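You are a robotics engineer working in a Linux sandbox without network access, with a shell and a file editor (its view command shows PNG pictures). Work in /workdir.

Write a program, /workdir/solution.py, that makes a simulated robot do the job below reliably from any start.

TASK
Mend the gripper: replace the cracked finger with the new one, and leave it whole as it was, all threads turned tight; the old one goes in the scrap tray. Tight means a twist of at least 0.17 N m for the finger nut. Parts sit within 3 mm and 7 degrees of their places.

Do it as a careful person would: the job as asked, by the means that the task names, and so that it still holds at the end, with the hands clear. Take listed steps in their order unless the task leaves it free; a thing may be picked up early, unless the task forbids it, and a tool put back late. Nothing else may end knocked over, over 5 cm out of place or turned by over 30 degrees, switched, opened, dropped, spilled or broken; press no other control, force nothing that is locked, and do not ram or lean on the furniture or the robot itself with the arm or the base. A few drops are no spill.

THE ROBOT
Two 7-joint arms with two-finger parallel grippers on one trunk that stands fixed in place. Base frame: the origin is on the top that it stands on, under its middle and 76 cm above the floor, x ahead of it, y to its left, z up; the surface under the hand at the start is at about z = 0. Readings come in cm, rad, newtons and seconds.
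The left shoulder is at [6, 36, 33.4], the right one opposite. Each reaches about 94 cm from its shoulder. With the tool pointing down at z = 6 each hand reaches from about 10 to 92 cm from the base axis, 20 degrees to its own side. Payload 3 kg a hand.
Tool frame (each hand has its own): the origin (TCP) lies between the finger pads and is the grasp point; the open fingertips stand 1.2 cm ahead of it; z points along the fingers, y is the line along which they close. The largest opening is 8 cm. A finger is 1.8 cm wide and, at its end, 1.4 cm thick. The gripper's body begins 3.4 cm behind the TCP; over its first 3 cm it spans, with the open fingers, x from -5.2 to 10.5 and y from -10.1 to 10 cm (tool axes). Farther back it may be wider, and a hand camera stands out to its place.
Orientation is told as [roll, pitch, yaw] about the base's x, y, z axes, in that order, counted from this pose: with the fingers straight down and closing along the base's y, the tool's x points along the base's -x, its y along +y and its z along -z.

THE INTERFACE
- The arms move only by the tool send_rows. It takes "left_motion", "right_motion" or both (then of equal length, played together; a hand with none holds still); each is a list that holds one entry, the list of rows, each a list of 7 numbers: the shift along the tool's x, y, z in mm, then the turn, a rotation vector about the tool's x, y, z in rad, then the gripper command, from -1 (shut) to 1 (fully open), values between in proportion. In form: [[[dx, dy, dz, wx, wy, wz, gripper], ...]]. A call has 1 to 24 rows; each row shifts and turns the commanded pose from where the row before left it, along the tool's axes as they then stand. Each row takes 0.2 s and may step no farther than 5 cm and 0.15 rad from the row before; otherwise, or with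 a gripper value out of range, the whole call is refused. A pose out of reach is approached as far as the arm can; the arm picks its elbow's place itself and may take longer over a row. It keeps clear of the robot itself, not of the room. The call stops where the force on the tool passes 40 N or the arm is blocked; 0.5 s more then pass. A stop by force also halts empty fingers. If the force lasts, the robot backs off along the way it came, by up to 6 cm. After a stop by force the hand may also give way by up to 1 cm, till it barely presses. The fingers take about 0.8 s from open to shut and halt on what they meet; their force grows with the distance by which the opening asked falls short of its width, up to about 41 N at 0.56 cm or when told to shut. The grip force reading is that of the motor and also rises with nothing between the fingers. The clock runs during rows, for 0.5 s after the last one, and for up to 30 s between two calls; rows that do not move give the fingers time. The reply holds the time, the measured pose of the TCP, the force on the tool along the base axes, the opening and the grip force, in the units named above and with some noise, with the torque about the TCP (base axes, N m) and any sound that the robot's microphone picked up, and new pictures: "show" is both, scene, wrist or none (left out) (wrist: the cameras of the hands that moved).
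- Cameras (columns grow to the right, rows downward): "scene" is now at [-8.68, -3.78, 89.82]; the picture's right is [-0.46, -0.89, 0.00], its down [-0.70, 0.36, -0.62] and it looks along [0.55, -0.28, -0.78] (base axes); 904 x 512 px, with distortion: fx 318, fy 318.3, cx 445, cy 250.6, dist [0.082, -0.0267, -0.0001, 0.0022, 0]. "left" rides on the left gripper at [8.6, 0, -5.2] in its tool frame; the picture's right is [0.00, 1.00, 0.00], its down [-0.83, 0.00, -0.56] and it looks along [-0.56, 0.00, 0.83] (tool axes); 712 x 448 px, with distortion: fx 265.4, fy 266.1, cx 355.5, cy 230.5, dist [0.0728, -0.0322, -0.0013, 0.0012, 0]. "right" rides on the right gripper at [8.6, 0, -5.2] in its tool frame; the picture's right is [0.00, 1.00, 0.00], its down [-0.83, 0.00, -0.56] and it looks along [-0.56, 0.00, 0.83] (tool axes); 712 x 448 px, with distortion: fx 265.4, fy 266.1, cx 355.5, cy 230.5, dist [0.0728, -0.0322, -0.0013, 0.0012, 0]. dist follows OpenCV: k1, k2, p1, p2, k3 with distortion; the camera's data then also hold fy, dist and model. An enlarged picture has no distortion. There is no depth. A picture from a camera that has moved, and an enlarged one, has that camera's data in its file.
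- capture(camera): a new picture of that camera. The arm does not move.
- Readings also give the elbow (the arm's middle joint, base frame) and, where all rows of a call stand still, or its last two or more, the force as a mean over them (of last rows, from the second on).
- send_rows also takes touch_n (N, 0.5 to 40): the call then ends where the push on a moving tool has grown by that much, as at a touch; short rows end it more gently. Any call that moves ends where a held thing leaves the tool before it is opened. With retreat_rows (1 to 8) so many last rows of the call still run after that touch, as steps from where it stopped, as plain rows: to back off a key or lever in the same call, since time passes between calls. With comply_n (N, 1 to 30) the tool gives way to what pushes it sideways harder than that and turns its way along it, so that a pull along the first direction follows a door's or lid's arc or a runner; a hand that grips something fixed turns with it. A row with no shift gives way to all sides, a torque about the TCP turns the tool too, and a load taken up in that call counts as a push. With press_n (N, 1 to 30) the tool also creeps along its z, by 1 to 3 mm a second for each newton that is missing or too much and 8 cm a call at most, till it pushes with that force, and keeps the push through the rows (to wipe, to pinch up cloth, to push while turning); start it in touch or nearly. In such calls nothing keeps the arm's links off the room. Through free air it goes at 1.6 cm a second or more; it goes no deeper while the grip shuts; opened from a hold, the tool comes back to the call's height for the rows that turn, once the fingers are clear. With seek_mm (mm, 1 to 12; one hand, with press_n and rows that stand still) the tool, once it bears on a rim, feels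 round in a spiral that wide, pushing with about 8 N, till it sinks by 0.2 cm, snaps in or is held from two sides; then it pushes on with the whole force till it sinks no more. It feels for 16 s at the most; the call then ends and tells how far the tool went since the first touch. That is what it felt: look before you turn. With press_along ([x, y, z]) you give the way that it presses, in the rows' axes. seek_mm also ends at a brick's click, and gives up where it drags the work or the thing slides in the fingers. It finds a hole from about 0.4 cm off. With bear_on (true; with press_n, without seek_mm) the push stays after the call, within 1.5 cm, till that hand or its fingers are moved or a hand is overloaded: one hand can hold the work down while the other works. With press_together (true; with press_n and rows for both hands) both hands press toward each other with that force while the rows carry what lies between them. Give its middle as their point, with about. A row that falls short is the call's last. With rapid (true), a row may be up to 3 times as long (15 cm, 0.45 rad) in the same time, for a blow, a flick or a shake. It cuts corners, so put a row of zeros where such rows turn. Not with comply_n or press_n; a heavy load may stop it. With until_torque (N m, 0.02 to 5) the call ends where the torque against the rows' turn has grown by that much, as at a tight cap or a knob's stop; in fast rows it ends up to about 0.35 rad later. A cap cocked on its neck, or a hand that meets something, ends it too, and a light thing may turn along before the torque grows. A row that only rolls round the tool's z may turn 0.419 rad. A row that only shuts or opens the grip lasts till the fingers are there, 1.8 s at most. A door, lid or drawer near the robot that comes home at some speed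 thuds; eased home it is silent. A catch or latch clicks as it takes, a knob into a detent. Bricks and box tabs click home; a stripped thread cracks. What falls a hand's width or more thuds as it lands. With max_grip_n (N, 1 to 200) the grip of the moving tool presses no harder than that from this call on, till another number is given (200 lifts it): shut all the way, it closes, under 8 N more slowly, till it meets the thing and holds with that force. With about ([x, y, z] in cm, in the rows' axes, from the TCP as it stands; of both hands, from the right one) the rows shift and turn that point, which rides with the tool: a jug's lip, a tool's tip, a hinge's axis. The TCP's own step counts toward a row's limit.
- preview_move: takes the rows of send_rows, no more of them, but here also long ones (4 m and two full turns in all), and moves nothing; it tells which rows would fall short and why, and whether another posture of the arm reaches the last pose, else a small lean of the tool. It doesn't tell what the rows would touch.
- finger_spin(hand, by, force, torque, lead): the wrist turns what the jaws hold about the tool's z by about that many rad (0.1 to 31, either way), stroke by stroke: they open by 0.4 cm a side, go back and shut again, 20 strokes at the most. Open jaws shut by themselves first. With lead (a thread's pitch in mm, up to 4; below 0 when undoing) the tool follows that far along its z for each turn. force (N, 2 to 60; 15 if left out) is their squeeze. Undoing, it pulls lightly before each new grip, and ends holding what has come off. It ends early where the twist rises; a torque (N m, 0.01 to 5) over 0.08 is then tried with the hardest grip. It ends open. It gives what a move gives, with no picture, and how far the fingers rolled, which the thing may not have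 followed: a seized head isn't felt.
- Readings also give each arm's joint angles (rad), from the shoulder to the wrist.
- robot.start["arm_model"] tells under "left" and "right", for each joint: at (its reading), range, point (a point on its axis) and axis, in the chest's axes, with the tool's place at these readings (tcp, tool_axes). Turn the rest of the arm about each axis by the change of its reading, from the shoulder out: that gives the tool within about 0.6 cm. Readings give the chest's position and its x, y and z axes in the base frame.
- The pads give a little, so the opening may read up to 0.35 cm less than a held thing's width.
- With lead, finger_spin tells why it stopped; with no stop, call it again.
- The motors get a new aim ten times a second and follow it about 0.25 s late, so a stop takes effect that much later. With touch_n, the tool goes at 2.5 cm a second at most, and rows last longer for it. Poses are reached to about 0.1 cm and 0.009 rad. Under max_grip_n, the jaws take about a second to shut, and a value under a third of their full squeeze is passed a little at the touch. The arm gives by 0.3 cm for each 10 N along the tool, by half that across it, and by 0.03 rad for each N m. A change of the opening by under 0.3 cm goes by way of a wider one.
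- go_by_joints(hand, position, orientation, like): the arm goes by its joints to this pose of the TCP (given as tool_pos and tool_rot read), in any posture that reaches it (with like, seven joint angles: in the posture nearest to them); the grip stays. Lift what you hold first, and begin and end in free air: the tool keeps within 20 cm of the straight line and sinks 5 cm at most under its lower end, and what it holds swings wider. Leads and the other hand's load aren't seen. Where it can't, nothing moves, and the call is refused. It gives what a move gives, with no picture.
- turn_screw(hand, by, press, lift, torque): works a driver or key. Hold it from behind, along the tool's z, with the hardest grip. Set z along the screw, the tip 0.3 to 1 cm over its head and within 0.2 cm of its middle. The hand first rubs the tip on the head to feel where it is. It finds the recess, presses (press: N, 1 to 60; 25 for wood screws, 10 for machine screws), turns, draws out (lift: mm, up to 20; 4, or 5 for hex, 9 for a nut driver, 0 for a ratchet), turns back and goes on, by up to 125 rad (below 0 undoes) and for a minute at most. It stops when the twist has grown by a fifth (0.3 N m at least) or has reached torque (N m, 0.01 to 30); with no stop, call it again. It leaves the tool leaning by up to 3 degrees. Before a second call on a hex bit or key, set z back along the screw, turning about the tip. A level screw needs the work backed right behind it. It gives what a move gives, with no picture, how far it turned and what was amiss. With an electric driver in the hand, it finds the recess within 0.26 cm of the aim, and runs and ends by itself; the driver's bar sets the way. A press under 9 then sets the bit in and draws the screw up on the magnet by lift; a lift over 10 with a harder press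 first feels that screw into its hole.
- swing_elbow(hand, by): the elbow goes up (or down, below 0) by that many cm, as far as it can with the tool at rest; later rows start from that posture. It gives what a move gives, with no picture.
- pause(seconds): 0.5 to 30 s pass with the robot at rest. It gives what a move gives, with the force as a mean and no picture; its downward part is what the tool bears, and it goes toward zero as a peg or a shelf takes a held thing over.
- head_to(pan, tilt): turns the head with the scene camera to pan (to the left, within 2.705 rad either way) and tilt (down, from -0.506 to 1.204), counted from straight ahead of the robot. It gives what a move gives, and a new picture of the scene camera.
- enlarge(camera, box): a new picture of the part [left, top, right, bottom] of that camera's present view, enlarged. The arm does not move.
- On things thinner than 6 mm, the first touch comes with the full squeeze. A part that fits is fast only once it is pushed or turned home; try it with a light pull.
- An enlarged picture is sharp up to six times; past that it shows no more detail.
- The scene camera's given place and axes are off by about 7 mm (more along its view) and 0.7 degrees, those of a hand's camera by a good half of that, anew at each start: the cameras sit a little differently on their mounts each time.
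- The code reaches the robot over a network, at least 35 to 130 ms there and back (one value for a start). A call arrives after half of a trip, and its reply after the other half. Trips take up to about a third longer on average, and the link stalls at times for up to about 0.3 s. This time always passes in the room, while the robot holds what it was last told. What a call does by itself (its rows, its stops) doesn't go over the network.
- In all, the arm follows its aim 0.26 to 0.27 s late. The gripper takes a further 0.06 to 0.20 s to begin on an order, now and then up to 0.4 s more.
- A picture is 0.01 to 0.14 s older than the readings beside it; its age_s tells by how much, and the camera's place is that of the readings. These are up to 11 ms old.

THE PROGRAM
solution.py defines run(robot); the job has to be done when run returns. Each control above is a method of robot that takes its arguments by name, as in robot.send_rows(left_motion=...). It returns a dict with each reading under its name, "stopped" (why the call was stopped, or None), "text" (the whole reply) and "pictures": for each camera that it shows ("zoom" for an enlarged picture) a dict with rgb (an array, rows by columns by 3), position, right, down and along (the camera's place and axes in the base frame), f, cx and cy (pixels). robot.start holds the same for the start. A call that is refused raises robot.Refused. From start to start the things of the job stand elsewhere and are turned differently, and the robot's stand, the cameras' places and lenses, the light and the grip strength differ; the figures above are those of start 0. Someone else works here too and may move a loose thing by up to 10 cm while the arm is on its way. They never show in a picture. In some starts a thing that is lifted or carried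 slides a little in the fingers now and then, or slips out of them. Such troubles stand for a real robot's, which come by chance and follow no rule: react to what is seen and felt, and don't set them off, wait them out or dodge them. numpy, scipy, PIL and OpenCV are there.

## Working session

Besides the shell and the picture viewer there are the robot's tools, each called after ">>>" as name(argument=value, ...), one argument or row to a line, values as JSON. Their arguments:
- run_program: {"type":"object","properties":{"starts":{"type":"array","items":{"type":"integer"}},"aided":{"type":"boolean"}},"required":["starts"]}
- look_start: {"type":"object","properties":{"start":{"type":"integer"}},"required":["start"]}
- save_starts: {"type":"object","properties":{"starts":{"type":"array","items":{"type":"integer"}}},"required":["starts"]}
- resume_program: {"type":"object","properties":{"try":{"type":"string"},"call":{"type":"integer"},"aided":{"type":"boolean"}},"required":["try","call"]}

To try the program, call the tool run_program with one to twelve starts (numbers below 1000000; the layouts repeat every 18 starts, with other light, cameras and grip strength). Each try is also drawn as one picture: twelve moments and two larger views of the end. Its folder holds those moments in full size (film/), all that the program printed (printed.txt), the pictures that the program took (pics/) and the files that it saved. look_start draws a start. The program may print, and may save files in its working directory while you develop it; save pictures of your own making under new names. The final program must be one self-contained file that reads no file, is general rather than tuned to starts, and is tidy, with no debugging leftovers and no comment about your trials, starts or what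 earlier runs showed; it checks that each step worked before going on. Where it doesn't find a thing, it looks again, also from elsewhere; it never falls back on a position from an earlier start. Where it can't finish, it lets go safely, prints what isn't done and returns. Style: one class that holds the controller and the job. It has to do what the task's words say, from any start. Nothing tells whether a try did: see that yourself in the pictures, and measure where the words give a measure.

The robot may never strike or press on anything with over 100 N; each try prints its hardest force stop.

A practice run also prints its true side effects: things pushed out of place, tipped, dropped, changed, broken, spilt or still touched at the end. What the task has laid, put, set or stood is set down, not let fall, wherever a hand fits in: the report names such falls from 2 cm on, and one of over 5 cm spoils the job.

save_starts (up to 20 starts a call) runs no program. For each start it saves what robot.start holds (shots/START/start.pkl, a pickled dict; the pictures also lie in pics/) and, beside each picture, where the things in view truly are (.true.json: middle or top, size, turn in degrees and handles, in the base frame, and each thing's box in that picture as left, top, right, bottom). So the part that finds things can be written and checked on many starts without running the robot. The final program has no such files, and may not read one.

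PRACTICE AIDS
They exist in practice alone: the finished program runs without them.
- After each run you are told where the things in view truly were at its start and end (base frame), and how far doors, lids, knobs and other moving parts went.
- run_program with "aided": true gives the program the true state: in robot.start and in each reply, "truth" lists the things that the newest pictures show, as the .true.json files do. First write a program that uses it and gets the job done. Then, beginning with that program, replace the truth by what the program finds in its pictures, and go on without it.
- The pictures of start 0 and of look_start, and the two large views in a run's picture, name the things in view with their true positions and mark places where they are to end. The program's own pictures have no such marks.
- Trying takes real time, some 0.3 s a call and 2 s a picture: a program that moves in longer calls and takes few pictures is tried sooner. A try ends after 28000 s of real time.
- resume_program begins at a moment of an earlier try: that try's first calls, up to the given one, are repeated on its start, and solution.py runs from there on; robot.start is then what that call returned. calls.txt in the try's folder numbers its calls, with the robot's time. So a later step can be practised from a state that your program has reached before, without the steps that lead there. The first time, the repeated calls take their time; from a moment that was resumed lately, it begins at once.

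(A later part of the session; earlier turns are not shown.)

>>> run_program(
  starts=[121,122,123,124,125,126,127,128,129,130,131,132],
  aided=true,
)

```text
start 121: the program ran to its end; ended at 809 s after 481 calls; force stops 0; side effects: none; picture: runs/025_start121/film.png
truly, at the start (base frame, cm): new finger middle [58.1, -36.8, 4.1], turned -171.0 degrees; clamp bar middle [57.5, -21.1, 11.1], turned 45.0 degrees; new finger middle [49.1, -29.3, 12.9], turned -135.0 degrees; clamp bar middle [47.9, -30.6, 11.1], turned 45.0 degrees; finger nut middle [59.1, -22.6, 13.3], turned 45.0 degrees; finger nut middle [55.9, -19.4, 13.3], turned 45.0 degrees; finger nut middle [49.5, -32.2, 13.3], turned 45.0 degrees; finger nut middle [46.2, -29.0, 13.3], turned 45.0 degrees; cracked finger middle [56.2, -22.3, 12.9], turned 45.0 degrees; scrap tray top [39.6, -41.7, 1.3], turned 45.0 degrees; gripper middle [52.7, -25.8, 6.9], turned 45.0 degrees; toy eggplant middle [68.9, 15.5, 1.6], turned 54.0 degrees; gripper leaflet middle [24.5, -7.0, 13.3], turned 52.0 degrees; small screwdriver middle [54.2, 23.9, 0.7], turned 92.0 degrees; scrap tray middle [39.6, -41.7, 2.4], turned 45.0 degrees; gripper service board middle [54.8, -27.9, 0.5], turned 45.0 degrees
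truly, at the end (base frame, cm): new finger middle [56.0, -22.2, 12.9], turned 46.0 degrees; clamp bar middle [59.4, -16.1, 1.5], turned 46.0 degrees; new finger middle [49.1, -29.3, 12.9], turned -134.0 degrees; clamp bar middle [47.8, -30.6, 11.1], turned 46.0 degrees; finger nut middle [68.4, -10.4, 2.5], turned -35.0 degrees; finger nut middle [73.8, -18.7, 2.5], turned -38.0 degrees; finger nut middle [49.5, -32.2, 13.3], turned 46.0 degrees; finger nut middle [46.2, -29.0, 13.3], turned 46.0 degrees; cracked finger middle [39.4, -41.5, 4.5], turned 135.0 degrees; scrap tray top [39.6, -41.7, 1.3], turned 45.0 degrees; gripper middle [52.6, -25.7, 6.9], turned 46.0 degrees; gripper service board middle [54.8, -27.9, 0.5], turned 45.0 degrees; gripper leaflet middle [24.5, -7.0, 13.3], turned 52.0 degrees; scrap tray middle [39.6, -41.7, 2.4], turned 45.0 degrees; flat wooden bar middle [45.5, 28.6, 0.8], turned 72.0 degrees; small play cup middle [36.1, 39.9, 3.0], turned 45.0 degrees
While trying to take off the cracked finger: the cracked finger was dropped on purpose.
While trying to put on the clamp bar: the clamp bar was dropped on purpose.
While trying to put on the clamp bar: the hand cannot get at the clamp bar.
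While trying to put on the clamp bar: the hand cannot get at the clamp bar.
While trying to put on the clamp bar: the hand cannot get at the clamp bar.
While trying to put on the clamp bar: the hand cannot get at the clamp bar.
While trying to put on the clamp bar: the hand cannot get at the clamp bar.
While trying to put on the clamp bar: the hand cannot get at the clamp bar.
While trying to put on the clamp bar: the hand cannot get at the clamp bar.
Not done: put on the clamp bar; put on the finger nut; put on the finger nut; tighten the new finger's nuts; tighten the other finger's nuts; check the work.

start 122: the program ran to its end; ended at 1698 s after 1205 calls; force stops 0; side effects: none; picture: runs/025_start122/film.png
truly, at the start (base frame, cm): new finger middle [63.3, -9.9, 4.1], turned -137.0 degrees; clamp bar middle [57.4, -20.9, 11.1], turned 45.0 degrees; new finger middle [49.1, -29.3, 12.9], turned -135.0 degrees; clamp bar middle [47.9, -30.6, 11.1], turned 45.0 degrees; finger nut middle [59.1, -22.6, 13.3], turned 45.0 degrees; finger nut middle [55.9, -19.4, 13.3], turned 45.0 degrees; finger nut middle [49.5, -32.2, 13.3], turned 45.0 degrees; finger nut middle [46.2, -29.0, 13.3], turned 45.0 degrees; cracked finger middle [56.2, -22.3, 12.9], turned 45.0 degrees; scrap tray top [39.6, -41.7, 1.3], turned 45.0 degrees; gripper leaflet middle [29.8, -1.5, 13.3], turned 46.0 degrees; gripper middle [52.7, -25.8, 6.9], turned 45.0 degrees; scrap tray middle [39.6, -41.7, 2.4], turned 45.0 degrees; gripper service board middle [54.8, -27.9, 0.5], turned 45.0 degrees
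truly, at the end (base frame, cm): new finger middle [56.3, -22.4, 12.9], turned 45.0 degrees; clamp bar middle [57.5, -21.2, 11.1], turned 45.0 degrees; new finger middle [49.1, -29.4, 12.9], turned -135.0 degrees; clamp bar middle [47.8, -30.7, 11.1], turned 45.0 degrees; finger nut middle [59.1, -22.7, 13.3], turned 99.0 degrees; finger nut middle [55.8, -19.5, 13.3], turned 127.0 degrees; finger nut middle [49.4, -32.3, 13.3], turned 25.0 degrees; finger nut middle [46.2, -29.1, 13.3], turned 27.0 degrees; cracked finger middle [39.5, -41.9, 4.5], turned 135.0 degrees; scrap tray top [39.5, -41.8, 1.3], turned 45.0 degrees; gripper middle [52.6, -25.9, 6.9], turned 45.0 degrees; gripper service board middle [54.8, -28.0, 0.5], turned 45.0 degrees; gripper leaflet middle [29.8, -1.5, 13.3], turned 46.0 degrees; scrap tray middle [39.5, -41.8, 2.4], turned 45.0 degrees; flat wooden bar middle [45.5, 28.6, 0.8], turned 72.0 degrees; small play cup middle [36.1, 39.9, 3.0], turned 45.0 degrees
While trying to take off the clamp bar: the clamp bar slipped out of the hand.
While trying to take off the cracked finger: the cracked finger was dropped on purpose.
While trying to put on the new finger: the new finger was dropped on purpose.
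While trying to put on the finger nut: the finger nut slipped out of the hand.
While trying to put on the finger nut: the finger nut is no longer where it was.
The gripper is mended.

start 123: the program ran to its end; ended at 1117 s after 770 calls; force stops 0; side effects: none; picture: runs/025_start123/film.png
truly, at the start (base frame, cm): new finger middle [66.0, -31.9, 4.1], turned -109.0 degrees; clamp bar middle [57.5, -21.1, 11.1], turned 45.0 degrees; new finger middle [49.1, -29.3, 12.9], turned -135.0 degrees; clamp bar middle [47.9, -30.6, 11.1], turned 45.0 degrees; finger nut middle [59.1, -22.6, 13.3], turned 45.0 degrees; finger nut middle [55.9, -19.4, 13.3], turned 45.0 degrees; finger nut middle [49.5, -32.2, 13.3], turned 45.0 degrees; finger nut middle [46.2, -29.0, 13.3], turned 45.0 degrees; cracked finger middle [56.2, -22.3, 12.9], turned 45.0 degrees; scrap tray top [39.6, -41.7, 1.3], turned 45.0 degrees; gripper middle [52.7, -25.8, 6.9], turned 45.0 degrees; gripper service board middle [54.8, -27.9, 0.5], turned 45.0 degrees; gripper leaflet middle [26.8, -1.5, 13.3], turned 32.0 degrees; scrap tray middle [39.6, -41.7, 2.4], turned 45.0 degrees; toy eggplant middle [68.9, 15.5, 1.6], turned 54.0 degrees
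truly, at the end (base frame, cm): new finger middle [56.3, -22.2, 12.9], turned 46.0 degrees; clamp bar middle [57.5, -20.9, 11.1], turned 45.0 degrees; new finger middle [49.1, -29.3, 12.9], turned -135.0 degrees; clamp bar middle [47.9, -30.5, 11.1], turned 45.0 degrees; finger nut middle [59.1, -22.5, 13.3], turned 105.0 degrees; finger nut middle [55.8, -19.3, 13.3], turned 97.0 degrees; finger nut middle [49.5, -32.1, 13.3], turned 23.0 degrees; finger nut middle [46.2, -28.9, 13.3], turned 28.0 degrees; cracked finger middle [39.6, -41.8, 4.5], turned 135.0 degrees; scrap tray top [39.6, -41.7, 1.3], turned 45.0 degrees; gripper middle [52.7, -25.7, 6.9], turned 45.0 degrees; gripper service board middle [54.8, -27.9, 0.5], turned 45.0 degrees; scrap tray middle [39.6, -41.7, 2.4], turned 45.0 degrees; gripper leaflet middle [26.8, -1.5, 13.3], turned 32.0 degrees; flat wooden bar middle [45.5, 28.6, 0.8], turned 72.0 degrees; small play cup middle [36.1, 39.9, 3.0], turned 45.0 degrees
While trying to take off the cracked finger: the cracked finger was dropped on purpose.
While trying to put on the clamp bar: the clamp bar was dropped on purpose.
The gripper is mended.

start 124: the program ran to its end; ended at 982 s after 587 calls; force stops 0; side effects: none; picture: runs/025_start124/film.png
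truly, at the start (base frame, cm): new finger middle [65.9, -15.9, 4.1], turned -66.0 degrees; clamp bar middle [57.5, -21.1, 11.1], turned 45.0 degrees; new finger middle [49.1, -29.4, 12.9], turned -135.0 degrees; clamp bar middle [47.9, -30.6, 11.1], turned 45.0 degrees; finger nut middle [59.1, -22.6, 13.3], turned 45.0 degrees; finger nut middle [55.9, -19.4, 13.3], turned 45.0 degrees; finger nut middle [49.5, -32.3, 13.3], turned 45.0 degrees; finger nut middle [46.2, -29.0, 13.3], turned 45.0 degrees; cracked finger middle [56.2, -22.3, 12.9], turned 45.0 degrees; scrap tray top [39.6, -41.7, 1.3], turned 45.0 degrees; gripper leaflet middle [41.7, -3.5, 13.3], turned 44.0 degrees; scrap tray middle [39.6, -41.7, 2.4], turned 45.0 degrees; gripper middle [52.7, -25.8, 6.9], turned 45.0 degrees; gripper service board middle [54.8, -27.9, 0.5], turned 45.0 degrees; small screwdriver middle [54.2, 23.9, 0.7], turned 92.0 degrees; marker middle [39.9, 24.5, 0.9], turned 128.0 degrees
truly, at the end (base frame, cm): new finger middle [56.1, -21.8, 12.9], turned 47.0 degrees; clamp bar middle [57.2, -20.4, 11.1], turned 49.0 degrees; new finger middle [49.2, -29.1, 12.9], turned -133.0 degrees; clamp bar middle [48.0, -30.4, 11.1], turned 47.0 degrees; finger nut middle [76.8, -18.8, 2.5], turned -42.0 degrees; finger nut middle [74.0, -13.1, 2.5], turned -38.0 degrees; finger nut middle [49.6, -32.0, 13.3], turned 47.0 degrees; finger nut middle [46.3, -28.8, 13.3], turned 47.0 degrees; cracked finger middle [39.6, -41.7, 4.5], turned 135.0 degrees; scrap tray top [39.6, -41.7, 1.3], turned 45.0 degrees; gripper middle [52.6, -25.4, 6.9], turned 47.0 degrees; gripper leaflet middle [41.7, -3.5, 13.3], turned 44.0 degrees; gripper service board middle [54.8, -27.9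, 0.5], turned 45.0 degrees; scrap tray middle [39.6, -41.7, 2.4], turned 45.0 degrees; flat wooden bar middle [45.5, 28.6, 0.8], turned 72.0 degrees; small play cup middle [36.1, 39.9, 3.0], turned 45.0 degrees
While trying to put on the new finger: the new finger was dropped on purpose.
While trying to put on the clamp bar: the clamp bar was dropped on purpose.
While trying to put on the clamp bar: the clamp bar sticks on the studs.
While trying to put on the clamp bar: the clamp bar is no longer where it was.
While trying to put on the clamp bar: the clamp bar is no longer where it was.
While trying to put on the clamp bar: the clamp bar is no longer where it was.
While trying to put on the clamp bar: the clamp bar is no longer where it was.
While trying to put on the clamp bar: the hand met something on its way to the clamp bar.
While trying to put on the clamp bar: the clamp bar is no longer where it was.
Not done: put on the clamp bar; put on the finger nut; put on the finger nut; tighten the new finger's nuts; tighten the other finger's nuts; check the work.

start 125: the program ran to its end; ended at 1098 s after 740 calls; force stops 0; side effects: none; picture: runs/025_start125/film.png
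truly, at the start (base frame, cm): new finger middle [82.1, -17.6, 4.1], turned -151.0 degrees; clamp bar middle [57.5, -21.1, 11.1], turned 45.0 degrees; new finger middle [49.1, -29.4, 12.9], turned -135.0 degrees; clamp bar middle [47.9, -30.6, 11.1], turned 45.0 degrees; finger nut middle [59.1, -22.6, 13.3], turned 45.0 degrees; finger nut middle [55.9, -19.4, 13.3], turned 45.0 degrees; finger nut middle [49.5, -32.3, 13.3], turned 45.0 degrees; finger nut middle [46.2, -29.0, 13.3], turned 45.0 degrees; cracked finger middle [56.2, -22.3, 12.9], turned 45.0 degrees; scrap tray top [39.6, -41.7, 1.3], turned 45.0 degrees; scrap tray middle [39.6, -41.7, 2.4], turned 45.0 degrees; gripper middle [52.7, -25.8, 6.9], turned 45.0 degrees; gripper leaflet middle [27.0, -5.9, 13.3], turned 48.0 degrees; gripper service board middle [54.8, -27.9, 0.5], turned 45.0 degrees; toy eggplant middle [68.9, 15.5, 1.6], turned 54.0 degrees; small screwdriver middle [54.2, 23.9, 0.7], turned 92.0 degrees
truly, at the end (base frame, cm): new finger middle [56.0, -22.2, 12.9], turned 46.0 degrees; clamp bar middle [57.2, -20.9, 11.1], turned 47.0 degrees; new finger middle [49.0, -29.4, 12.9], turned -134.0 degrees; clamp bar middle [47.7, -30.7, 11.1], turned 46.0 degrees; finger nut middle [58.8, -22.5, 13.3], turned 112.0 degrees; finger nut middle [55.5, -19.3, 13.3], turned 110.0 degrees; finger nut middle [49.4, -32.3, 13.3], turned 30.0 degrees; finger nut middle [46.1, -29.1, 13.3], turned 30.0 degrees; cracked finger middle [39.5, -41.7, 4.5], turned 135.0 degrees; scrap tray top [39.5, -41.8, 1.3], turned 45.0 degrees; gripper middle [52.4, -25.8, 6.9], turned 46.0 degrees; gripper service board middle [54.7, -28.1, 0.5], turned 45.0 degrees; gripper leaflet middle [27.0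, -5.9, 13.3], turned 48.0 degrees; scrap tray middle [39.5, -41.8, 2.4], turned 45.0 degrees; flat wooden bar middle [45.5, 28.6, 0.8], turned 72.0 degrees; small play cup middle [36.1, 39.9, 3.0], turned 45.0 degrees
While trying to take off the cracked finger: the cracked finger was dropped on purpose.
While trying to put on the new finger: the new finger was dropped on purpose.
While trying to put on the finger nut: the finger nut was dropped on purpose.
The gripper is mended.

start 126: the program ran to its end; ended at 807 s after 470 calls; force stops 0; side effects: none; picture: runs/025_start126/film.png
truly, at the start (base frame, cm): new finger middle [65.5, -36.1, 4.1], turned -168.0 degrees; clamp bar middle [57.5, -21.1, 11.1], turned 45.0 degrees; new finger middle [49.1, -29.4, 12.9], turned -135.0 degrees; clamp bar middle [47.9, -30.6, 11.1], turned 45.0 degrees; finger nut middle [59.1, -22.6, 13.3], turned 45.0 degrees; finger nut middle [55.9, -19.4, 13.3], turned 45.0 degrees; finger nut middle [49.5, -32.3, 13.3], turned 45.0 degrees; finger nut middle [46.2, -29.0, 13.3], turned 45.0 degrees; cracked finger middle [56.2, -22.3, 12.9], turned 45.0 degrees; scrap tray top [39.6, -41.7, 1.3], turned 45.0 degrees; scrap tray middle [39.6, -41.7, 2.4], turned 45.0 degrees; gripper middle [52.7, -25.8, 6.9], turned 45.0 degrees; gripper leaflet middle [27.4, -4.5, 13.3], turned 30.0 degrees; gripper service board middle [54.8, -27.9, 0.5], turned 45.0 degrees; toy eggplant middle [68.9, 15.5, 1.6], turned 54.0 degrees; small screwdriver middle [54.2, 23.9, 0.7], turned 92.0 degrees
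truly, at the end (base frame, cm): new finger middle [56.2, -22.2, 12.9], turned 45.0 degrees; clamp bar middle [63.5, -18.8, 1.5], turned 44.0 degrees; new finger middle [49.1, -29.2, 12.9], turned -135.0 degrees; clamp bar middle [47.9, -30.5, 11.1], turned 45.0 degrees; finger nut middle [74.0, -18.7, 2.5], turned -35.0 degrees; finger nut middle [68.3, -10.3, 2.5], turned -42.0 degrees; finger nut middle [49.5, -32.1, 13.3], turned 45.0 degrees; finger nut middle [46.2, -28.8, 13.3], turned 45.0 degrees; cracked finger middle [39.6, -41.8, 4.5], turned 45.0 degrees; scrap tray top [39.6, -41.7, 1.3], turned 45.0 degrees; gripper middle [52.7, -25.7, 6.9], turned 45.0 degrees; gripper service board middle [54.8, -27.9, 0.5], turned 45.0 degrees; gripper leaflet middle [27.4, -4.5, 13.3], turned 30.0 degrees; scrap tray middle [39.6, -41.7, 2.4], turned 45.0 degrees; flat wooden bar middle [45.5, 28.6, 0.8], turned 72.0 degrees; small play cup middle [36.1, 39.9, 3.0], turned 45.0 degrees
While trying to take off the cracked finger: the cracked finger was dropped on purpose.
While trying to put on the clamp bar: the jaws missed the clamp bar.
While trying to put on the clamp bar: the hand cannot get at the clamp bar.
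While trying to put on the clamp bar: the hand cannot get at the clamp bar.
While trying to put on the clamp bar: the hand cannot get at the clamp bar.
While trying to put on the clamp bar: the hand cannot get at the clamp bar.
While trying to put on the clamp bar: the hand cannot get at the clamp bar.
While trying to put on the clamp bar: the hand cannot get at the clamp bar.
While trying to put on the clamp bar: the hand cannot get at the clamp bar.
Not done: put on the clamp bar; put on the finger nut; put on the finger nut; tighten the new finger's nuts; tighten the other finger's nuts; check the work.

start 127: the program ran to its end; ended at 1394 s after 926 calls; force stops 0; side effects: none; picture: runs/025_start127/film.png
truly, at the start (base frame, cm): new finger middle [75.5, -12.8, 4.1], turned -9.0 degrees; clamp bar middle [57.5, -21.1, 11.1], turned 45.0 degrees; new finger middle [49.1, -29.3, 12.9], turned -135.0 degrees; clamp bar middle [47.9, -30.6, 11.1], turned 45.0 degrees; finger nut middle [59.1, -22.6, 13.3], turned 45.0 degrees; finger nut middle [55.9, -19.4, 13.3], turned 45.0 degrees; finger nut middle [49.5, -32.2, 13.3], turned 45.0 degrees; finger nut middle [46.2, -29.0, 13.3], turned 45.0 degrees; cracked finger middle [56.2, -22.3, 12.9], turned 45.0 degrees; scrap tray top [39.6, -41.7, 1.3], turned 45.0 degrees; scrap tray middle [39.6, -41.7, 2.4], turned 45.0 degrees; gripper middle [52.7, -25.8, 6.9], turned 45.0 degrees; gripper leaflet middle [28.9, -5.3, 13.3], turned 56.0 degrees; toy eggplant middle [68.9, 15.5, 1.6], turned 54.0 degrees; gripper service board middle [54.8, -27.9, 0.5], turned 45.0 degrees; small screwdriver middle [54.2, 23.9, 0.7], turned 92.0 degrees
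truly, at the end (base frame, cm): new finger middle [56.3, -22.2, 12.9], turned 45.0 degrees; clamp bar middle [57.7, -20.9, 11.1], turned 45.0 degrees; new finger middle [49.3, -29.2, 12.9], turned -135.0 degrees; clamp bar middle [48.0, -30.5, 11.1], turned 45.0 degrees; finger nut middle [59.3, -22.5, 13.3], turned 106.0 degrees; finger nut middle [56.0, -19.3, 13.3], turned 96.0 degrees; finger nut middle [49.6, -32.1, 13.3], turned 26.0 degrees; finger nut middle [46.4, -28.9, 13.3], turned 25.0 degrees; cracked finger middle [39.6, -41.8, 4.5], turned 135.0 degrees; scrap tray top [39.7, -41.7, 1.3], turned 45.0 degrees; gripper middle [52.8, -25.7, 6.9], turned 45.0 degrees; gripper service board middle [54.9, -27.9, 0.5], turned 45.0 degrees; gripper leaflet middle [28.9, -5.3, 13.3], turned 56.0 degrees; scrap tray middle [39.7, -41.7, 2.4], turned 45.0 degrees; flat wooden bar middle [45.5, 28.6, 0.8], turned 72.0 degrees; small play cup middle [36.1, 39.9, 3.0], turned 45.0 degrees
While trying to put on the clamp bar: the jaws missed the clamp bar.
While trying to put on the clamp bar: the clamp bar was dropped on purpose.
While trying to put on the clamp bar: the clamp bar was dropped on purpose.
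The gripper is mended.

start 128: the program ran to its end; ended at 1091 s after 725 calls; force stops 0; side effects: none; picture: runs/025_start128/film.png
truly, at the start (base frame, cm): new finger middle [77.1, -10.9, 4.1], turned 9.0 degrees; clamp bar middle [57.5, -21.1, 11.1], turned 45.0 degrees; new finger middle [49.1, -29.4, 12.9], turned -135.0 degrees; clamp bar middle [47.9, -30.6, 11.1], turned 45.0 degrees; finger nut middle [59.1, -22.6, 13.3], turned 45.0 degrees; finger nut middle [55.9, -19.4, 13.3], turned 45.0 degrees; finger nut middle [49.5, -32.3, 13.3], turned 45.0 degrees; finger nut middle [46.2, -29.0, 13.3], turned 45.0 degrees; cracked finger middle [56.2, -22.3, 12.9], turned 45.0 degrees; scrap tray top [39.6, -41.7, 1.3], turned 45.0 degrees; gripper leaflet middle [42.3, -3.7, 13.3], turned 45.0 degrees; scrap tray middle [39.6, -41.7, 2.4], turned 45.0 degrees; gripper middle [52.7, -25.8, 6.9], turned 45.0 degrees; small screwdriver middle [54.2, 23.9, 0.7], turned 92.0 degrees; gripper service board middle [54.8, -27.9, 0.5], turned 45.0 degrees; marker middle [39.9, 24.5, 0.9], turned 128.0 degrees
truly, at the end (base frame, cm): new finger middle [56.4, -22.4, 12.9], turned 45.0 degrees; clamp bar middle [57.6, -21.0, 11.1], turned -135.0 degrees; new finger middle [49.2, -29.3, 12.9], turned -135.0 degrees; clamp bar middle [47.9, -30.6, 11.1], turned 45.0 degrees; finger nut middle [59.2, -22.7, 13.3], turned 96.0 degrees; finger nut middle [56.0, -19.4, 13.3], turned 55.0 degrees; finger nut middle [49.5, -32.2, 13.3], turned 26.0 degrees; finger nut middle [46.3, -29.0, 13.3], turned 28.0 degrees; cracked finger middle [39.5, -41.7, 4.5], turned 135.0 degrees; scrap tray top [39.6, -41.8, 1.3], turned 45.0 degrees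; gripper middle [52.7, -25.8, 6.9], turned 45.0 degrees; gripper leaflet middle [42.3, -3.7, 13.3], turned 45.0 degrees; gripper service board middle [54.8, -28.0, 0.5], turned 45.0 degrees; scrap tray middle [39.6, -41.8, 2.4], turned 45.0 degrees; flat wooden bar middle [45.5, 28.6, 0.8], turned 72.0 degrees; small play cup middle [36.1, 39.9, 3.0], turned 45.0 degrees
While trying to take off the cracked finger: the cracked finger was dropped on purpose.
While trying to put on the clamp bar: the clamp bar was dropped on purpose.
The gripper is mended.

start 129: the program ran to its end; ended at 761 s after 459 calls; force stops 0; side effects: none; picture: runs/025_start129/film.png
truly, at the start (base frame, cm): new finger middle [65.7, -32.7, 4.1], turned -28.0 degrees; clamp bar middle [57.5, -21.1, 11.1], turned 45.0 degrees; new finger middle [49.1, -29.4, 12.9], turned -135.0 degrees; clamp bar middle [47.9, -30.6, 11.1], turned 45.0 degrees; finger nut middle [59.1, -22.6, 13.3], turned 45.0 degrees; finger nut middle [55.9, -19.4, 13.3], turned 45.0 degrees; finger nut middle [49.5, -32.3, 13.3], turned 45.0 degrees; finger nut middle [46.2, -29.0, 13.3], turned 45.0 degrees; cracked finger middle [56.2, -22.3, 12.9], turned 45.0 degrees; scrap tray top [39.6, -41.7, 1.3], turned 45.0 degrees; scrap tray middle [39.6, -41.7, 2.4], turned 45.0 degrees; gripper middle [52.7, -25.8, 6.9], turned 45.0 degrees; gripper leaflet middle [23.6, -7.4, 13.3], turned 33.0 degrees; gripper service board middle [54.8, -27.9, 0.5], turned 45.0 degrees
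truly, at the end (base frame, cm): new finger middle [56.1, -22.1, 12.9], turned 46.0 degrees; clamp bar middle [59.5, -16.2, 1.5], turned 46.0 degrees; new finger middle [49.1, -29.3, 12.9], turned -134.0 degrees; clamp bar middle [47.9, -30.6, 11.1], turned 46.0 degrees; finger nut middle [68.3, -10.2, 2.5], turned -40.0 degrees; finger nut middle [73.9, -18.8, 2.5], turned -41.0 degrees; finger nut middle [49.5, -32.2, 13.3], turned 46.0 degrees; finger nut middle [46.2, -29.0, 13.3], turned 46.0 degrees; cracked finger middle [39.7, -41.8, 4.5], turned 135.0 degrees; scrap tray top [39.6, -41.7, 1.3], turned 45.0 degrees; gripper middle [52.6, -25.7, 6.9], turned 46.0 degrees; gripper service board middle [54.8, -28.0, 0.5], turned 45.0 degrees; gripper leaflet middle [23.6, -7.4, 13.3], turned 33.0 degrees; scrap tray middle [39.6, -41.7, 2.4], turned 45.0 degrees; flat wooden bar middle [45.5, 28.6, 0.8], turned 72.0 degrees; small play cup middle [36.1, 39.9, 3.0], turned 45.0 degrees
While trying to take off the clamp bar: the clamp bar was dropped on purpose.
While trying to put on the clamp bar: the clamp bar was dropped on purpose.
While trying to put on the clamp bar: the hand cannot get at the clamp bar.
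While trying to put on the clamp bar: the hand cannot get at the clamp bar.
While trying to put on the clamp bar: the hand cannot get at the clamp bar.
While trying to put on the clamp bar: the hand cannot get at the clamp bar.
While trying to put on the clamp bar: the hand cannot get at the clamp bar.
While trying to put on the clamp bar: the hand cannot get at the clamp bar.
While trying to put on the clamp bar: the hand cannot get at the clamp bar.
Not done: put on the clamp bar; put on the finger nut; put on the finger nut; tighten the new finger's nuts; tighten the other finger's nuts; check the work.

start 130: the program ran to its end; ended at 1394 s after 892 calls; force stops 0; side effects: none; picture: runs/025_start130/film.png
truly, at the start (base frame, cm): new finger middle [66.3, -16.4, 4.1], turned 89.0 degrees; clamp bar middle [57.5, -21.1, 11.1], turned 45.0 degrees; new finger middle [49.1, -29.4, 12.9], turned -135.0 degrees; clamp bar middle [47.9, -30.6, 11.1], turned 45.0 degrees; finger nut middle [59.1, -22.6, 13.3], turned 45.0 degrees; finger nut middle [55.9, -19.4, 13.3], turned 45.0 degrees; finger nut middle [49.5, -32.3, 13.3], turned 45.0 degrees; finger nut middle [46.2, -29.0, 13.3], turned 45.0 degrees; cracked finger middle [56.2, -22.3, 12.9], turned 45.0 degrees; scrap tray top [39.6, -41.7, 1.3], turned 45.0 degrees; gripper middle [52.7, -25.8, 6.9], turned 45.0 degrees; scrap tray middle [39.6, -41.7, 2.4], turned 45.0 degrees; gripper service board middle [54.8, -27.9, 0.5], turned 45.0 degrees; gripper leaflet middle [25.5, -5.4, 13.3], turned 30.0 degrees; toy eggplant middle [68.9, 15.5, 1.6], turned 54.0 degrees; small screwdriver middle [54.2, 23.9, 0.7], turned 92.0 degrees
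truly, at the end (base frame, cm): new finger middle [56.4, -22.2, 12.9], turned 46.0 degrees; clamp bar middle [57.6, -20.9, 11.1], turned 46.0 degrees; new finger middle [49.3, -29.2, 12.9], turned -135.0 degrees; clamp bar middle [48.0, -30.5, 11.1], turned 45.0 degrees; finger nut middle [59.2, -22.5, 13.3], turned 114.0 degrees; finger nut middle [56.0, -19.2, 13.3], turned 10.0 degrees; finger nut middle [49.6, -32.1, 13.3], turned 24.0 degrees; finger nut middle [46.3, -28.9, 13.3], turned 24.0 degrees; cracked finger middle [39.6, -41.6, 4.5], turned 135.0 degrees; scrap tray top [39.7, -41.7, 1.3], turned 45.0 degrees; gripper middle [52.8, -25.7, 6.9], turned 45.0 degrees; gripper service board middle [54.9, -27.9, 0.5], turned 45.0 degrees; scrap tray middle [39.7, -41.7, 2.4], turned 45.0 degrees; gripper leaflet middle [24.9, -3.9, 13.3], turned 33.0 degrees; flat wooden bar middle [45.5, 28.6, 0.8], turned 72.0 degrees; small play cup middle [36.1, 39.9, 3.0], turned 45.0 degrees
While trying to put on the new finger: the new finger was dropped on purpose.
While trying to put on the clamp bar: the clamp bar was dropped on purpose.
While trying to put on the finger nut: the jaws missed the finger nut.
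While trying to put on the finger nut: the finger nut was dropped on purpose.
While trying to put on the finger nut: the finger nut found no footing.
The gripper is mended.

start 131: the program ran to its end; ended at 1007 s after 643 calls; force stops 0; side effects: none; picture: runs/025_start131/film.png
truly, at the start (base frame, cm): new finger middle [78.2, -11.3, 4.1], turned 39.0 degrees; clamp bar middle [57.5, -21.1, 11.1], turned 45.0 degrees; new finger middle [49.1, -29.4, 12.9], turned -135.0 degrees; clamp bar middle [47.9, -30.6, 11.1], turned 45.0 degrees; finger nut middle [59.1, -22.6, 13.3], turned 45.0 degrees; finger nut middle [55.9, -19.4, 13.3], turned 45.0 degrees; finger nut middle [49.5, -32.3, 13.3], turned 45.0 degrees; finger nut middle [46.2, -29.0, 13.3], turned 45.0 degrees; cracked finger middle [56.2, -22.3, 12.9], turned 45.0 degrees; scrap tray top [39.6, -41.7, 1.3], turned 45.0 degrees; gripper leaflet middle [26.6, -1.0, 13.3], turned 44.0 degrees; scrap tray middle [39.6, -41.7, 2.4], turned 45.0 degrees; gripper middle [52.7, -25.8, 6.9], turned 45.0 degrees; small screwdriver middle [54.2, 23.9, 0.7], turned 92.0 degrees; toy eggplant middle [68.9, 15.5, 1.6], turned 54.0 degrees; marker middle [39.9, 24.5, 0.9], turned 128.0 degrees
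truly, at the end (base frame, cm): new finger middle [56.1, -22.2, 12.9], turned 45.0 degrees; clamp bar middle [57.4, -21.0, 11.1], turned 45.0 degrees; new finger middle [49.1, -29.3, 12.9], turned -135.0 degrees; clamp bar middle [47.8, -30.6, 11.1], turned 45.0 degrees; finger nut middle [59.0, -22.6, 13.3], turned 115.0 degrees; finger nut middle [55.8, -19.3, 14.0], turned -166.0 degrees; finger nut middle [49.5, -32.2, 13.3], turned 45.0 degrees; finger nut middle [46.2, -29.0, 13.3], turned 45.0 degrees; cracked finger middle [39.6, -41.8, 4.5], turned 135.0 degrees; scrap tray top [39.6, -41.7, 1.3], turned 45.0 degrees; toy eggplant middle [68.9, 15.5, 1.6], turned 54.0 degrees; toy carrot middle [70.2, 25.7, 2.0], turned 115.0 degrees; small screwdriver middle [54.2, 23.9, 0.7], turned 92.0 degrees; marker middle [63.0, 32.0, 0.9], turned 11.0 degrees; marker cap middle [67.8, 32.9, 1.0], turned 11.0 degrees; toy lemon middle [77.3, 32.7, 2.5], turned 125.0 degrees
While trying to put on the new finger: the new finger was dropped on purpose.
While trying to put on the clamp bar: the clamp bar was dropped on purpose.
While trying to put on the finger nut: the finger nut slipped out of the hand.
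While trying to put on the finger nut: the arm did not get to its goal.
While trying to put on the finger nut: the finger nut was dropped on purpose.
While trying to put on the finger nut: the arm did not get to its goal.
While trying to put on the finger nut: the arm did not get to its goal.
While trying to put on the finger nut: the arm did not get to its goal.
While trying to put on the finger nut: the arm did not get to its goal.
While trying to put on the finger nut: the arm did not get to its goal.
While taking the hand clear: the arm did not get to its goal.
While taking the hand clear: the arm did not get to its goal.
While taking the hand clear: the arm did not get to its goal.
Not done: put on the finger nut; tighten the new finger's nuts; tighten the other finger's nuts; check the work.

start 132: the program ran to its end; ended at 1489 s after 935 calls; force stops 0; side effects: none; picture: runs/025_start132/film.png
truly, at the start (base frame, cm): new finger middle [64.1, -13.5, 4.1], turned -97.0 degrees; clamp bar middle [57.5, -21.1, 11.1], turned 45.0 degrees; new finger middle [49.1, -29.4, 12.9], turned -135.0 degrees; clamp bar middle [47.9, -30.6, 11.1], turned 45.0 degrees; finger nut middle [59.1, -22.6, 13.3], turned 45.0 degrees; finger nut middle [55.9, -19.4, 13.3], turned 45.0 degrees; finger nut middle [49.5, -32.3, 13.3], turned 45.0 degrees; finger nut middle [46.2, -29.0, 13.3], turned 45.0 degrees; cracked finger middle [56.2, -22.3, 12.9], turned 45.0 degrees; scrap tray top [39.6, -41.7, 1.3], turned 45.0 degrees; scrap tray middle [39.6, -41.7, 2.4], turned 45.0 degrees; gripper middle [52.7, -25.8, 6.9], turned 45.0 degrees; gripper service board middle [54.8, -27.9, 0.5], turned 45.0 degrees; gripper leaflet middle [26.3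, -7.7, 13.3], turned 51.0 degrees
truly, at the end (base frame, cm): new finger middle [56.2, -22.1, 12.9], turned 45.0 degrees; clamp bar middle [57.6, -20.9, 11.1], turned 45.0 degrees; new finger middle [49.2, -29.2, 12.9], turned -135.0 degrees; clamp bar middle [47.9, -30.5, 11.1], turned 45.0 degrees; finger nut middle [59.2, -22.5, 13.3], turned 115.0 degrees; finger nut middle [55.9, -19.3, 13.3], turned 33.0 degrees; finger nut middle [49.5, -32.1, 13.3], turned 26.0 degrees; finger nut middle [46.3, -28.8, 13.3], turned 27.0 degrees; cracked finger middle [39.6, -41.9, 4.5], turned 135.0 degrees; scrap tray top [39.6, -41.7, 1.3], turned 45.0 degrees; gripper middle [52.7, -25.7, 6.9], turned 45.0 degrees; gripper service board middle [54.8, -27.9, 0.5], turned 45.0 degrees; gripper leaflet middle [26.5, -7.9, 13.3], turned 52.0 degrees; scrap tray middle [39.6, -41.7, 2.4], turned 45.0 degrees; flat wooden bar middle [45.5, 28.6, 0.8], turned 72.0 degrees; small play cup middle [36.1, 39.9, 3.0], turned 45.0 degrees
While trying to put on the new finger: the new finger was dropped on purpose.
While trying to put on the new finger: the new finger was dropped on purpose.
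While trying to put on the finger nut: the finger nut slipped out of the hand.
While trying to put on the finger nut: the finger nut slipped out of the hand.
While trying to put on the finger nut: the finger nut was dropped on purpose.
While trying to put on the finger nut: the hand met something on its way to the finger nut.
The gripper is mended.
```

```bash
cd /workdir; grep -n "TROUBLE\|INJECT" runs/025_start131/log.txt | cut -c1-120 | head -12; awk '$1>860' runs/025_start131/log.txt | grep -v "shows\|stroke" | cut -c1-230 | head -70
```

```text
165:  467.2 INJECT new finger [25.6 -7.   4.2]
168:  471.2 TROUBLE put on the new finger the new finger was dropped on purpose
222:  594.7 INJECT clamp bar [6.9 0.1 4.9]
223:  599.6 TROUBLE put on the clamp bar the clamp bar was dropped on purpose
304:  879.1 TROUBLE put on the finger nut the finger nut slipped out of the hand
337:  936.9 TROUBLE put on the finger nut the arm did not get to its goal
347:  948.6 INJECT finger nut [6.9 2.4 7.5]
348:  952.9 TROUBLE put on the finger nut the finger nut was dropped on purpose
374:  991.9 TROUBLE put on the finger nut the arm did not get to its goal
377:  993.6 TROUBLE put on the finger nut the arm did not get to its goal
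380:  995.3 TROUBLE put on the finger nut the arm did not get to its goal
383:  997.1 TROUBLE put on the finger nut the arm did not get to its goal
  864.7   inspect 1 [-0.002  0.007 -0.003  0.003] support 0.83 [ 0.02 -0.03 -0.01 -0.01  0.01 -0.08 -0.   -0.01  0.    0.    0.01  0.  ]
  864.7   plan finger nut 0.02 grasp [0. 0. 3. 0. 0. 0.] 2.3 tool [ 75.28 -23.19   3.9  -60.78  -0.15   0.21]
  869.0    refine finger nut [ 75.32 -23.15   0.93 -54.87  -0.13   0.18] mid [ 75.31 -23.14   2.73] tilt 0 moved [ 0.02  0.04  0.03 -0.    0.    0.1 ] support 0.99
  875.3    approach 3 [ 0.01 -0.04 -0.03] q3 -0.44
  876.8    shut finger nut 2.31 22.1 [1.0, 0.6, 0.2]
  879.1       TRUE finger nut (76.4, -22.5, 2.0, -60.0, 78)
  879.1    .. stopped in row 8 (right hand): the held thing left the tool; the commanded pose is now the measured one [] [0.7, 0.2, 0.1]
  879.1 TROUBLE put on the finger nut the finger nut slipped out of the hand
  879.1 STEP put on the finger nut
  889.5   search finger nut []
  892.3   search finger nut [(np.float64(0.85), array([ 76.5, -22.4,   1.7]))]
  900.8    guesses [np.float64(0.87), np.float64(0.84), np.float64(0.9), np.float64(0.9), np.float64(0.84)]
  900.8    refine finger nut [ 75.2  -23.48   1.65  36.16  77.19  -2.34] mid [ 76.57 -22.38   2.04] tilt 77 moved [ 0.05  0.03 -0.05  0.01 -0.03 -0.11] support 0.81
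  900.8    refine finger nut [ 75.2  -23.48   1.65  23.55  77.04 -14.6 ] mid [ 76.57 -22.39   2.04] tilt 77 moved [ 0.08  0.05 -0.1   0.1  -0.2  -0.12] support 0.82
  900.8    refine finger nut [ 75.2  -23.48   1.65  24.44  76.82 -13.68] mid [ 76.57 -22.39   2.05] tilt 77 moved [ 0.05  0.03 -0.04 -0.02 -0.06  0.02] support 0.83
  900.8    refine finger nut [ 75.2  -23.47   1.63  99.25  64.89  58.25] mid [ 76.57 -22.38   2.04] tilt 77 moved [ 0.05  0.03 -0.04  0.03 -0.05 -0.05] support 0.77
  900.8    refine finger nut [ 75.2  -23.47   1.64 -38.04  43.77 -70.7 ] mid [ 76.58 -22.39   2.07] tilt 76 moved [ 0.09  0.08 -0.13 -0.22  0.21 -0.01] support 0.82
  900.8    confirm finger nut 0.86
  900.8   FOUND finger nut loose [ 76.57 -22.39   2.05] [ 75.2  -23.48   1.65  24.44  76.82 -13.68]
  912.6   inspect 1 [-0.011 -0.021  0.007 -0.004] support 0.79 [-0.   -0.02 -0.02 -0.    0.   -0.07  0.02 -0.01  0.    0.    0.    0.  ]
  912.6   plan finger nut 3.55 grasp [ 0.39  0.    2.77  0.   60.16  0.  ] 2.3 tool [  77.23  -21.83    2.65 -143.18  -16.99    3.23]
  919.0    refine finger nut [  75.15  -23.57    1.67 -155.32  -76.88   13.75] mid [ 76.52 -22.47   2.06] tilt 77 moved [-0.06 -0.08  0.01 -0.    0.    0.01] support 0.86
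  925.9    approach 3 [-0.04  0.   -0.01] q3 -0.209
  927.4    shut finger nut 2.28 21.8 [-0.1, -0.3, 0.2]
  933.5       TRUE finger nut (68.6, -10.6, 10.7, -162.0, 5)
  934.6       TRUE finger nut (68.1, -10.2, 10.8, -166.0, 1)
  935.6    hold finger nut [-0.07  0.04  0.04  0.02 -0.72  0.01] support 0.7 w 2.27
  935.6    hold finger nut [-0.14  0.03  0.09  0.01  1.83 -0.01] support 0.68 w 2.27
  935.6   carry finger nut goal [ 68.02 -10.12   0.84 135.45   0.     0.  ] tool [ 67.77  -9.82   3.7  135.48  60.88   0.04]
  936.9    .. stopped in row 2 (right hand): the arm was blocked (upper arm on something outside); the commanded pose is now ['the right forearm leant on something, up to 10 N'] [-0.9, 0.4, -0.6]
  936.9 TROUBLE put on the finger nut the arm did not get to its goal
  936.9 STEP put on the finger nut
  939.6       TRUE finger nut (68.1, -10.2, 15.6, -166.0, 1)
  942.4       TRUE finger nut (51.4, -24.8, 35.5, -164.0, 27)
  946.3       TRUE finger nut (55.8, -19.2, 16.8, -166.0, 0)
  947.3    hold finger nut [-0.12  0.08  0.07  0.01 -1.23  0.01] support 0.79 w 2.27
  947.3    hold finger nut [-0.19  0.08  0.13  0.02  1.32 -0.01] support 0.84 w 2.27
  947.3   carry finger nut goal [ 55.72 -19.34  12.34 135.45   0.     0.  ] tool [ 55.49 -19.01  15.25 135.48  61.39   0.04]
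  948.6 INJECT finger nut [6.9 2.4 7.5]
  952.9 TROUBLE put on the finger nut the finger nut was dropped on purpose
  952.9 STEP put on the finger nut
  955.4    POSTURE [1.995, 1.042, -1.405, 2.487, -0.154, 0.344, -1.449]
  965.8    straightened [0.346, 0.19, -0.016, 1.688, -0.002, 1.264, 0.0] None
  971.5   search finger nut []
  974.7   search finger nut [(np.float64(0.74), array([ 55.9, -19.2,  15.5])), (np.float64(0.51), array([71. , 25.3,  2.8]))]
  982.3    guesses [np.float64(0.76), np.float64(0.72), np.float64(0.8), np.float64(0.78), np.float64(0.53)]
  982.3    refine finger nut [ 55.75 -19.17  12.52   5.76  -0.87   2.85] mid [ 55.73 -19.26  14.31] tilt 3 moved [ 0.03  0.05 -0.46  0.05 -0.01  0.1 ] support 0.59
  982.3    refine finger nut [  55.26  -19.71   17.83 -138.64   13.06  178.45] mid [ 55.53 -19.4   16.08] tilt 167 moved [-0.16 -0.09  0.62  0.11 -0.21  0.72] support 0.26
  982.3    refine finger nut [ 55.89 -18.69  12.71 -12.34  -1.12  13.68] mid [ 55.77 -19.1   14.46] tilt 14 moved [ 0.03  0.04 -0.19  0.01  0.08 -0.35] support 0.41
  982.3    refine finger nut [  55.66  -19.71   16.61 -139.44    8.17  164.69] mid [ 55.54 -19.19  14.89] tilt 163 moved [-0.13  0.16 -0.63  0.04  0.05 -0.15] support 0.55
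  982.3    refine finger nut [ 53.7  -19.11  14.45  10.82  64.67  15.  ] mid [ 55.33 -19.27  15.19] tilt 66 moved [-0.35  0.05 -0.19  0.1  -0.24 -0.06] support 0.18
  982.3    confirm finger nut 0.7
  990.1    guesses [np.float64(0.43), np.float64(0.43), np.float64(0.43), np.float64(0.43), np.float64(0.42)]
  990.1    confirm finger nut 0
  991.9    ..  ['right hand out of reach, approached as far as the arm can: row 4 (row 4: the arm would meet the other arm; short by 2.1 cm and 0.035 rad)'] [0.4, 0.3, 0.7]
  991.9 TROUBLE put on the finger nut the arm did not get to its goal
  991.9 STEP put on the finger nut
  993.6    ..  ['right hand out of reach, approached as far as the arm can: row 1 (row 1: the arm would meet the other arm; short by 4.0 cm and 0.07 rad)'] [-0.2, -0.1, -0.6]
  993.6 TROUBLE put on the finger nut the arm did not get to its goal
  993.6 STEP put on the finger nut
  995.3    ..  ['right hand out of reach, approached as far as the arm can: row 1 (row 1: the arm would meet the other arm; short by 3.8 cm and 0.07 rad)'] [-0.4, 0.0, 0.0]
  995.3 TROUBLE put on the finger nut the arm did not get to its goal
  995.3 STEP put on the finger nut
  997.1    ..  ['right hand out of reach, approached as far as the arm can: row 1 (row 1: the arm would meet the other arm; short by 4.1 cm and 0.07 rad)'] [-0.1, -0.2, -0.8]
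  997.1 TROUBLE put on the finger nut the arm did not get to its goal
  997.1 STEP put on the finger nut
  998.8    ..  ['right hand out of reach, approached as far as the arm can: row 1 (row 1: the arm would meet the other arm; short by 4.0 cm and 0.07 rad)'] [-0.5, 0.8, 0.0]
  998.8 TROUBLE put on the finger nut the arm did not get to its goal
 1001.4    ..  ['right hand out of reach, approached as far as the arm can: row 1 (row 1: the arm would meet the other arm; short by 4.0 cm and 0.052 rad)'] [1.0, -0.6, -0.1]
 1003.9    ..  ['right hand out of reach, approached as far as the arm can: row 1 (row 1: the arm would meet the other arm; short by 4.0 cm and 0.052 rad)'] [0.2, 0.5, -0.9]
```

```bash
cd /workdir && grep -h "leant\|blocked\|thud\|meet the\|out of reach" runs/02[345]_*/log.txt -H | cut -c1-260 | grep -v start131 | head -20; for s in 130 132; do grep -n "TRUE gripper leaflet" runs/025_start$s/log.txt; done; awk '$1>880 && $1<1075' runs/025_start130/log.txt | grep -v "shows\|stroke\|refine\|guesses" | cut -c1-190 | head -60
```

```text
runs/023_start100/log.txt:  539.0    ..  ['heard: thud, thud'] [-0.7, -0.6, -0.3]
runs/023_start102/log.txt:  470.4    ..  ['heard: thud'] [0.8, 0.2, -0.2]
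runs/023_start102/log.txt:  637.4    ..  ['heard: thud'] [0.2, 0.0, 0.1]
runs/023_start102/log.txt:  701.2    ..  ['heard: thud'] [0.6, 0.0, 0.2]
runs/023_start102/log.txt:  856.7    ..  ['heard: thud'] [-0.2, -0.4, -0.1]
runs/023_start103/log.txt:  580.6    ..  ['heard: thud'] [-0.1, -0.5, -0.6]
runs/023_start104/log.txt:  318.6    .. stopped in row 10 (right hand): the held thing left the tool; the commanded pose is now the measured one ['heard: thud'] [0.1, 0.3, 0.1]
runs/023_start104/log.txt:  616.3    ..  ['heard: thud'] [-1.0, 0.3, 0.4]
runs/023_start106/log.txt:  187.8    ..  ['heard: thud'] [0.6, -0.3, 0.0]
runs/023_start107/log.txt:  322.2    .. stopped in row 9 (right hand): the held thing left the tool; the commanded pose is now the measured one ['heard: thud'] [-0.2, -0.5, 0.3]
runs/023_start108/log.txt:  596.8    ..  ['heard: thud'] [-0.5, -0.1, -0.7]
runs/023_start110/log.txt:  605.7    ..  ['heard: thud'] [-1.1, 0.2, 0.4]
runs/023_start7/log.txt:  375.0    .. stopped in row 10 (right hand): the arm was blocked (forearm on something outside); the commanded pose is now  ['the right forearm leant on something, up to 47 N', 'hardest press of base, trunk or arm so far: 47 N'] [-0.7,
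runs/023_start7/log.txt:  376.2    ..  ['the right forearm leant on something, up to 13 N', 'hardest press of base, trunk or arm so far: 47 N'] [0.4, -0.3, 0.0]
runs/023_start7/log.txt:  377.7    ..  ['the right forearm leant on something, up to 7 N', 'hardest press of base, trunk or arm so far: 47 N'] [-0.4, -0.2, 0.0]
runs/024_start113/log.txt:  334.7    ..  ['heard: thud'] [0.2, 0.2, -0.3]
runs/025_start121/log.txt:  582.2    ..  ['heard: thud'] [0.2, 0.2, -0.9]
runs/025_start123/log.txt:  552.3    ..  ['heard: thud'] [-0.1, -0.7, 0.9]
runs/025_start125/log.txt:  509.9    ..  ['heard: thud'] [-0.1, 0.1, 0.0]
runs/025_start127/log.txt:  689.9    ..  ['heard: thud'] [0.4, 0.2, -0.3]
18:   22.9       TRUE gripper leaflet (25.5, -5.4, 13.3, 30.0, 0)
386: 1057.0       TRUE gripper leaflet (24.9, -3.9, 13.3, 33.0, 0)
18:   24.1       TRUE gripper leaflet (26.3, -7.7, 13.3, 51.0, 0)
  882.0       TRUE finger nut (70.2, -10.9, 2.1, 40.0, 90)
  885.0    approach 3 [-0.05 -0.02  0.03] q3 -0.34
  886.8    shut finger nut 0.03 5.2 [0.0, 0.2, -0.4]
  888.0 TROUBLE put on the finger nut the jaws missed the finger nut
  888.0 STEP put on the finger nut
  893.2    inward 8
  901.8   search finger nut []
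  904.9   search finger nut [(np.float64(0.83), array([ 70.3, -11. ,   1.9]))]
  912.9    confirm finger nut 0.95
  912.9   FOUND finger nut loose [ 70.36 -11.01   1.96] [69.2  -9.63  1.92 28.08 83.52 78.11]
  925.0   inspect 1 [-0.005 -0.002  0.008  0.001] support 0.82 [-0.   -0.09 -0.01  0.01 -0.02  0.03  0.02  0.01 -0.    0.   -0.   -0.  ]
  925.0   plan finger nut 4.23 grasp [  -0.42   -0.17    0.82 -119.03   86.55   67.28] None tool [ 69.56 -10.39   2.34 133.08   0.     0.  ]
  949.2    approach 3 [0.02 0.01 0.08] q3 -0.178
  950.6    shut finger nut 1.5 20.2 [0.3, 0.0, 0.4]
  952.9       TRUE finger nut (74.0, -18.6, 10.6, 40.0, 90)
  953.9    hold finger nut [ 0.09  0.04 -0.13  0.15 -0.48  0.01] support 0.77 w 1.5
  953.9    hold finger nut [ 0.09  0.04 -0.13  0.15 -0.48  0.01] support 0.77 w 1.5
  953.9   carry finger nut goal [ 72.93 -17.22   1.84  26.96  83.52  78.11] tool [ 73.24 -17.89   2.13 132.11   0.48   0.01]
  955.6       TRUE finger nut (73.9, -18.5, 10.0, 39.0, 89)
  959.2       TRUE finger nut (73.9, -18.5, 2.7, 39.0, 89)
  961.1       TRUE finger nut (73.9, -18.5, 2.1, 39.0, 89)
  961.1    .. stopped in row 6 (right hand): the force on the tool changed by as much as was asked; the commanded pose now l [] [-0.5, 0.9, 0.0]
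  961.1    set down finger nut 0.17 [-0.5, 0.9, 0.0]
  964.6   plan finger nut 4.19 grasp [  -0.42   -0.17    0.82 -114.98   85.96   71.44] None tool [ 73.23 -18.07   2.31 135.97   0.     0.  ]
  987.2    approach 3 [-0.07 -0.03  0.02] q3 -0.161
  988.6    shut finger nut 1.52 20.3 [-0.1, 0.5, 0.6]
  989.7       TRUE finger nut (73.9, -18.7, 7.2, 45.0, 90)
  989.7 INJECT finger nut [ 20.  -10.1  -2.5]
  990.7       TRUE finger nut (71.9, -16.5, 2.0, -123.0, 81)
  993.3 TROUBLE put on the finger nut the finger nut was dropped on purpose
  993.3 STEP put on the finger nut
 1000.8   search finger nut []
 1003.6   search finger nut [(np.float64(0.83), array([ 72.1, -16.6,   1.6]))]
 1012.1    confirm finger nut 0.95
 1012.1   FOUND finger nut loose [ 72.14 -16.59   1.97] [ 70.92 -15.3    1.67 -21.32  79.19  24.59]
 1024.0   inspect 1 [-0.001 -0.006  0.011  0.   ] support 0.83 [-0.01 -0.1   0.02  0.01 -0.02  0.03 -0.02  0.01 -0.   -0.    0.01 -0.  ]
 1024.0   plan finger nut 3.35 grasp [ 0.69  0.    2.95  0.   60.16  0.  ] 2.3 tool [ 72.8  -17.36   2.85 136.1  -19.93  -4.76]
 1037.0    approach 3 [ 0.04 -0.03 -0.05] q3 -0.337
 1038.4    shut finger nut 2.24 23.1 [0.2, -0.2, -0.2]
 1042.9       TRUE finger nut (69.9, -11.6, 10.9, -82.0, 0)
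 1043.9    hold finger nut [ 0.09 -0.08  0.03 -0.03  1.03  0.03] support 0.68 w 2.24
 1043.9    hold finger nut [-0.46 -0.07  0.29  0.06 27.57  0.08] support 0.43 w 2.24
 1043.9   carry finger nut goal [ 69.8  -11.56   0.73 135.13   0.     0.  ] tool [ 69.2  -11.07   3.62 135.08  59.13  -0.02]
 1045.2       TRUE finger nut (69.7, -11.6, 10.3, -82.0, 2)
 1046.9       TRUE finger nut (69.8, -11.7, 8.7, -82.0, 2)
 1046.9    .. stopped in row 6 (right hand): the arm was blocked (upper arm on something outside); the commanded pose is now ['the right forearm leant on something, up to 22 N'] [0.9, 0.0, -
 1046.9    set down finger nut 6.4 [0.9, 0.0, -1.3]
 1047.7       TRUE finger nut (69.8, -11.7, 11.6, -82.0, 2)
 1047.7    ..  ['the right upper arm leant on something, up to 11 N'] [0.1, 0.1, -0.3]
 1047.7 TROUBLE put on the finger nut the finger nut found no footing
 1047.7 STEP put on the finger nut
 1049.8       TRUE finger nut (69.8, -11.8, 15.2, -82.0, 2)
 1053.2       TRUE finger nut (51.4, -25.0, 35.4, -85.0, 26)
 1057.0       TRUE finger nut (55.8, -19.2, 16.7, -127.0, 1)
 1057.0       TRUE gripper leaflet (24.9, -3.9, 13.3, 33.0, 0)
 1058.0    hold finger nut [ 0.09 -0.12 -0.03 -0.04 -1.13  0.04] support 0.77 w 2.24
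 1058.0    hold finger nut [-0.17 -0.1   0.15 -0.02  3.84  0.04] support 0.59 w 2.24
 1058.0   carry finger nut goal [ 56.03 -19.3   12.23  90.13   0.     0.  ] tool [ 55.91 -18.59  15.09  90.04  61.29  -0.04]
 1061.1       TRUE finger nut (55.9, -19.4, 15.5, -127.0, 1)
 1064.2       TRUE finger nut (55.9, -19.3, 14.5, -127.0, 1)
```

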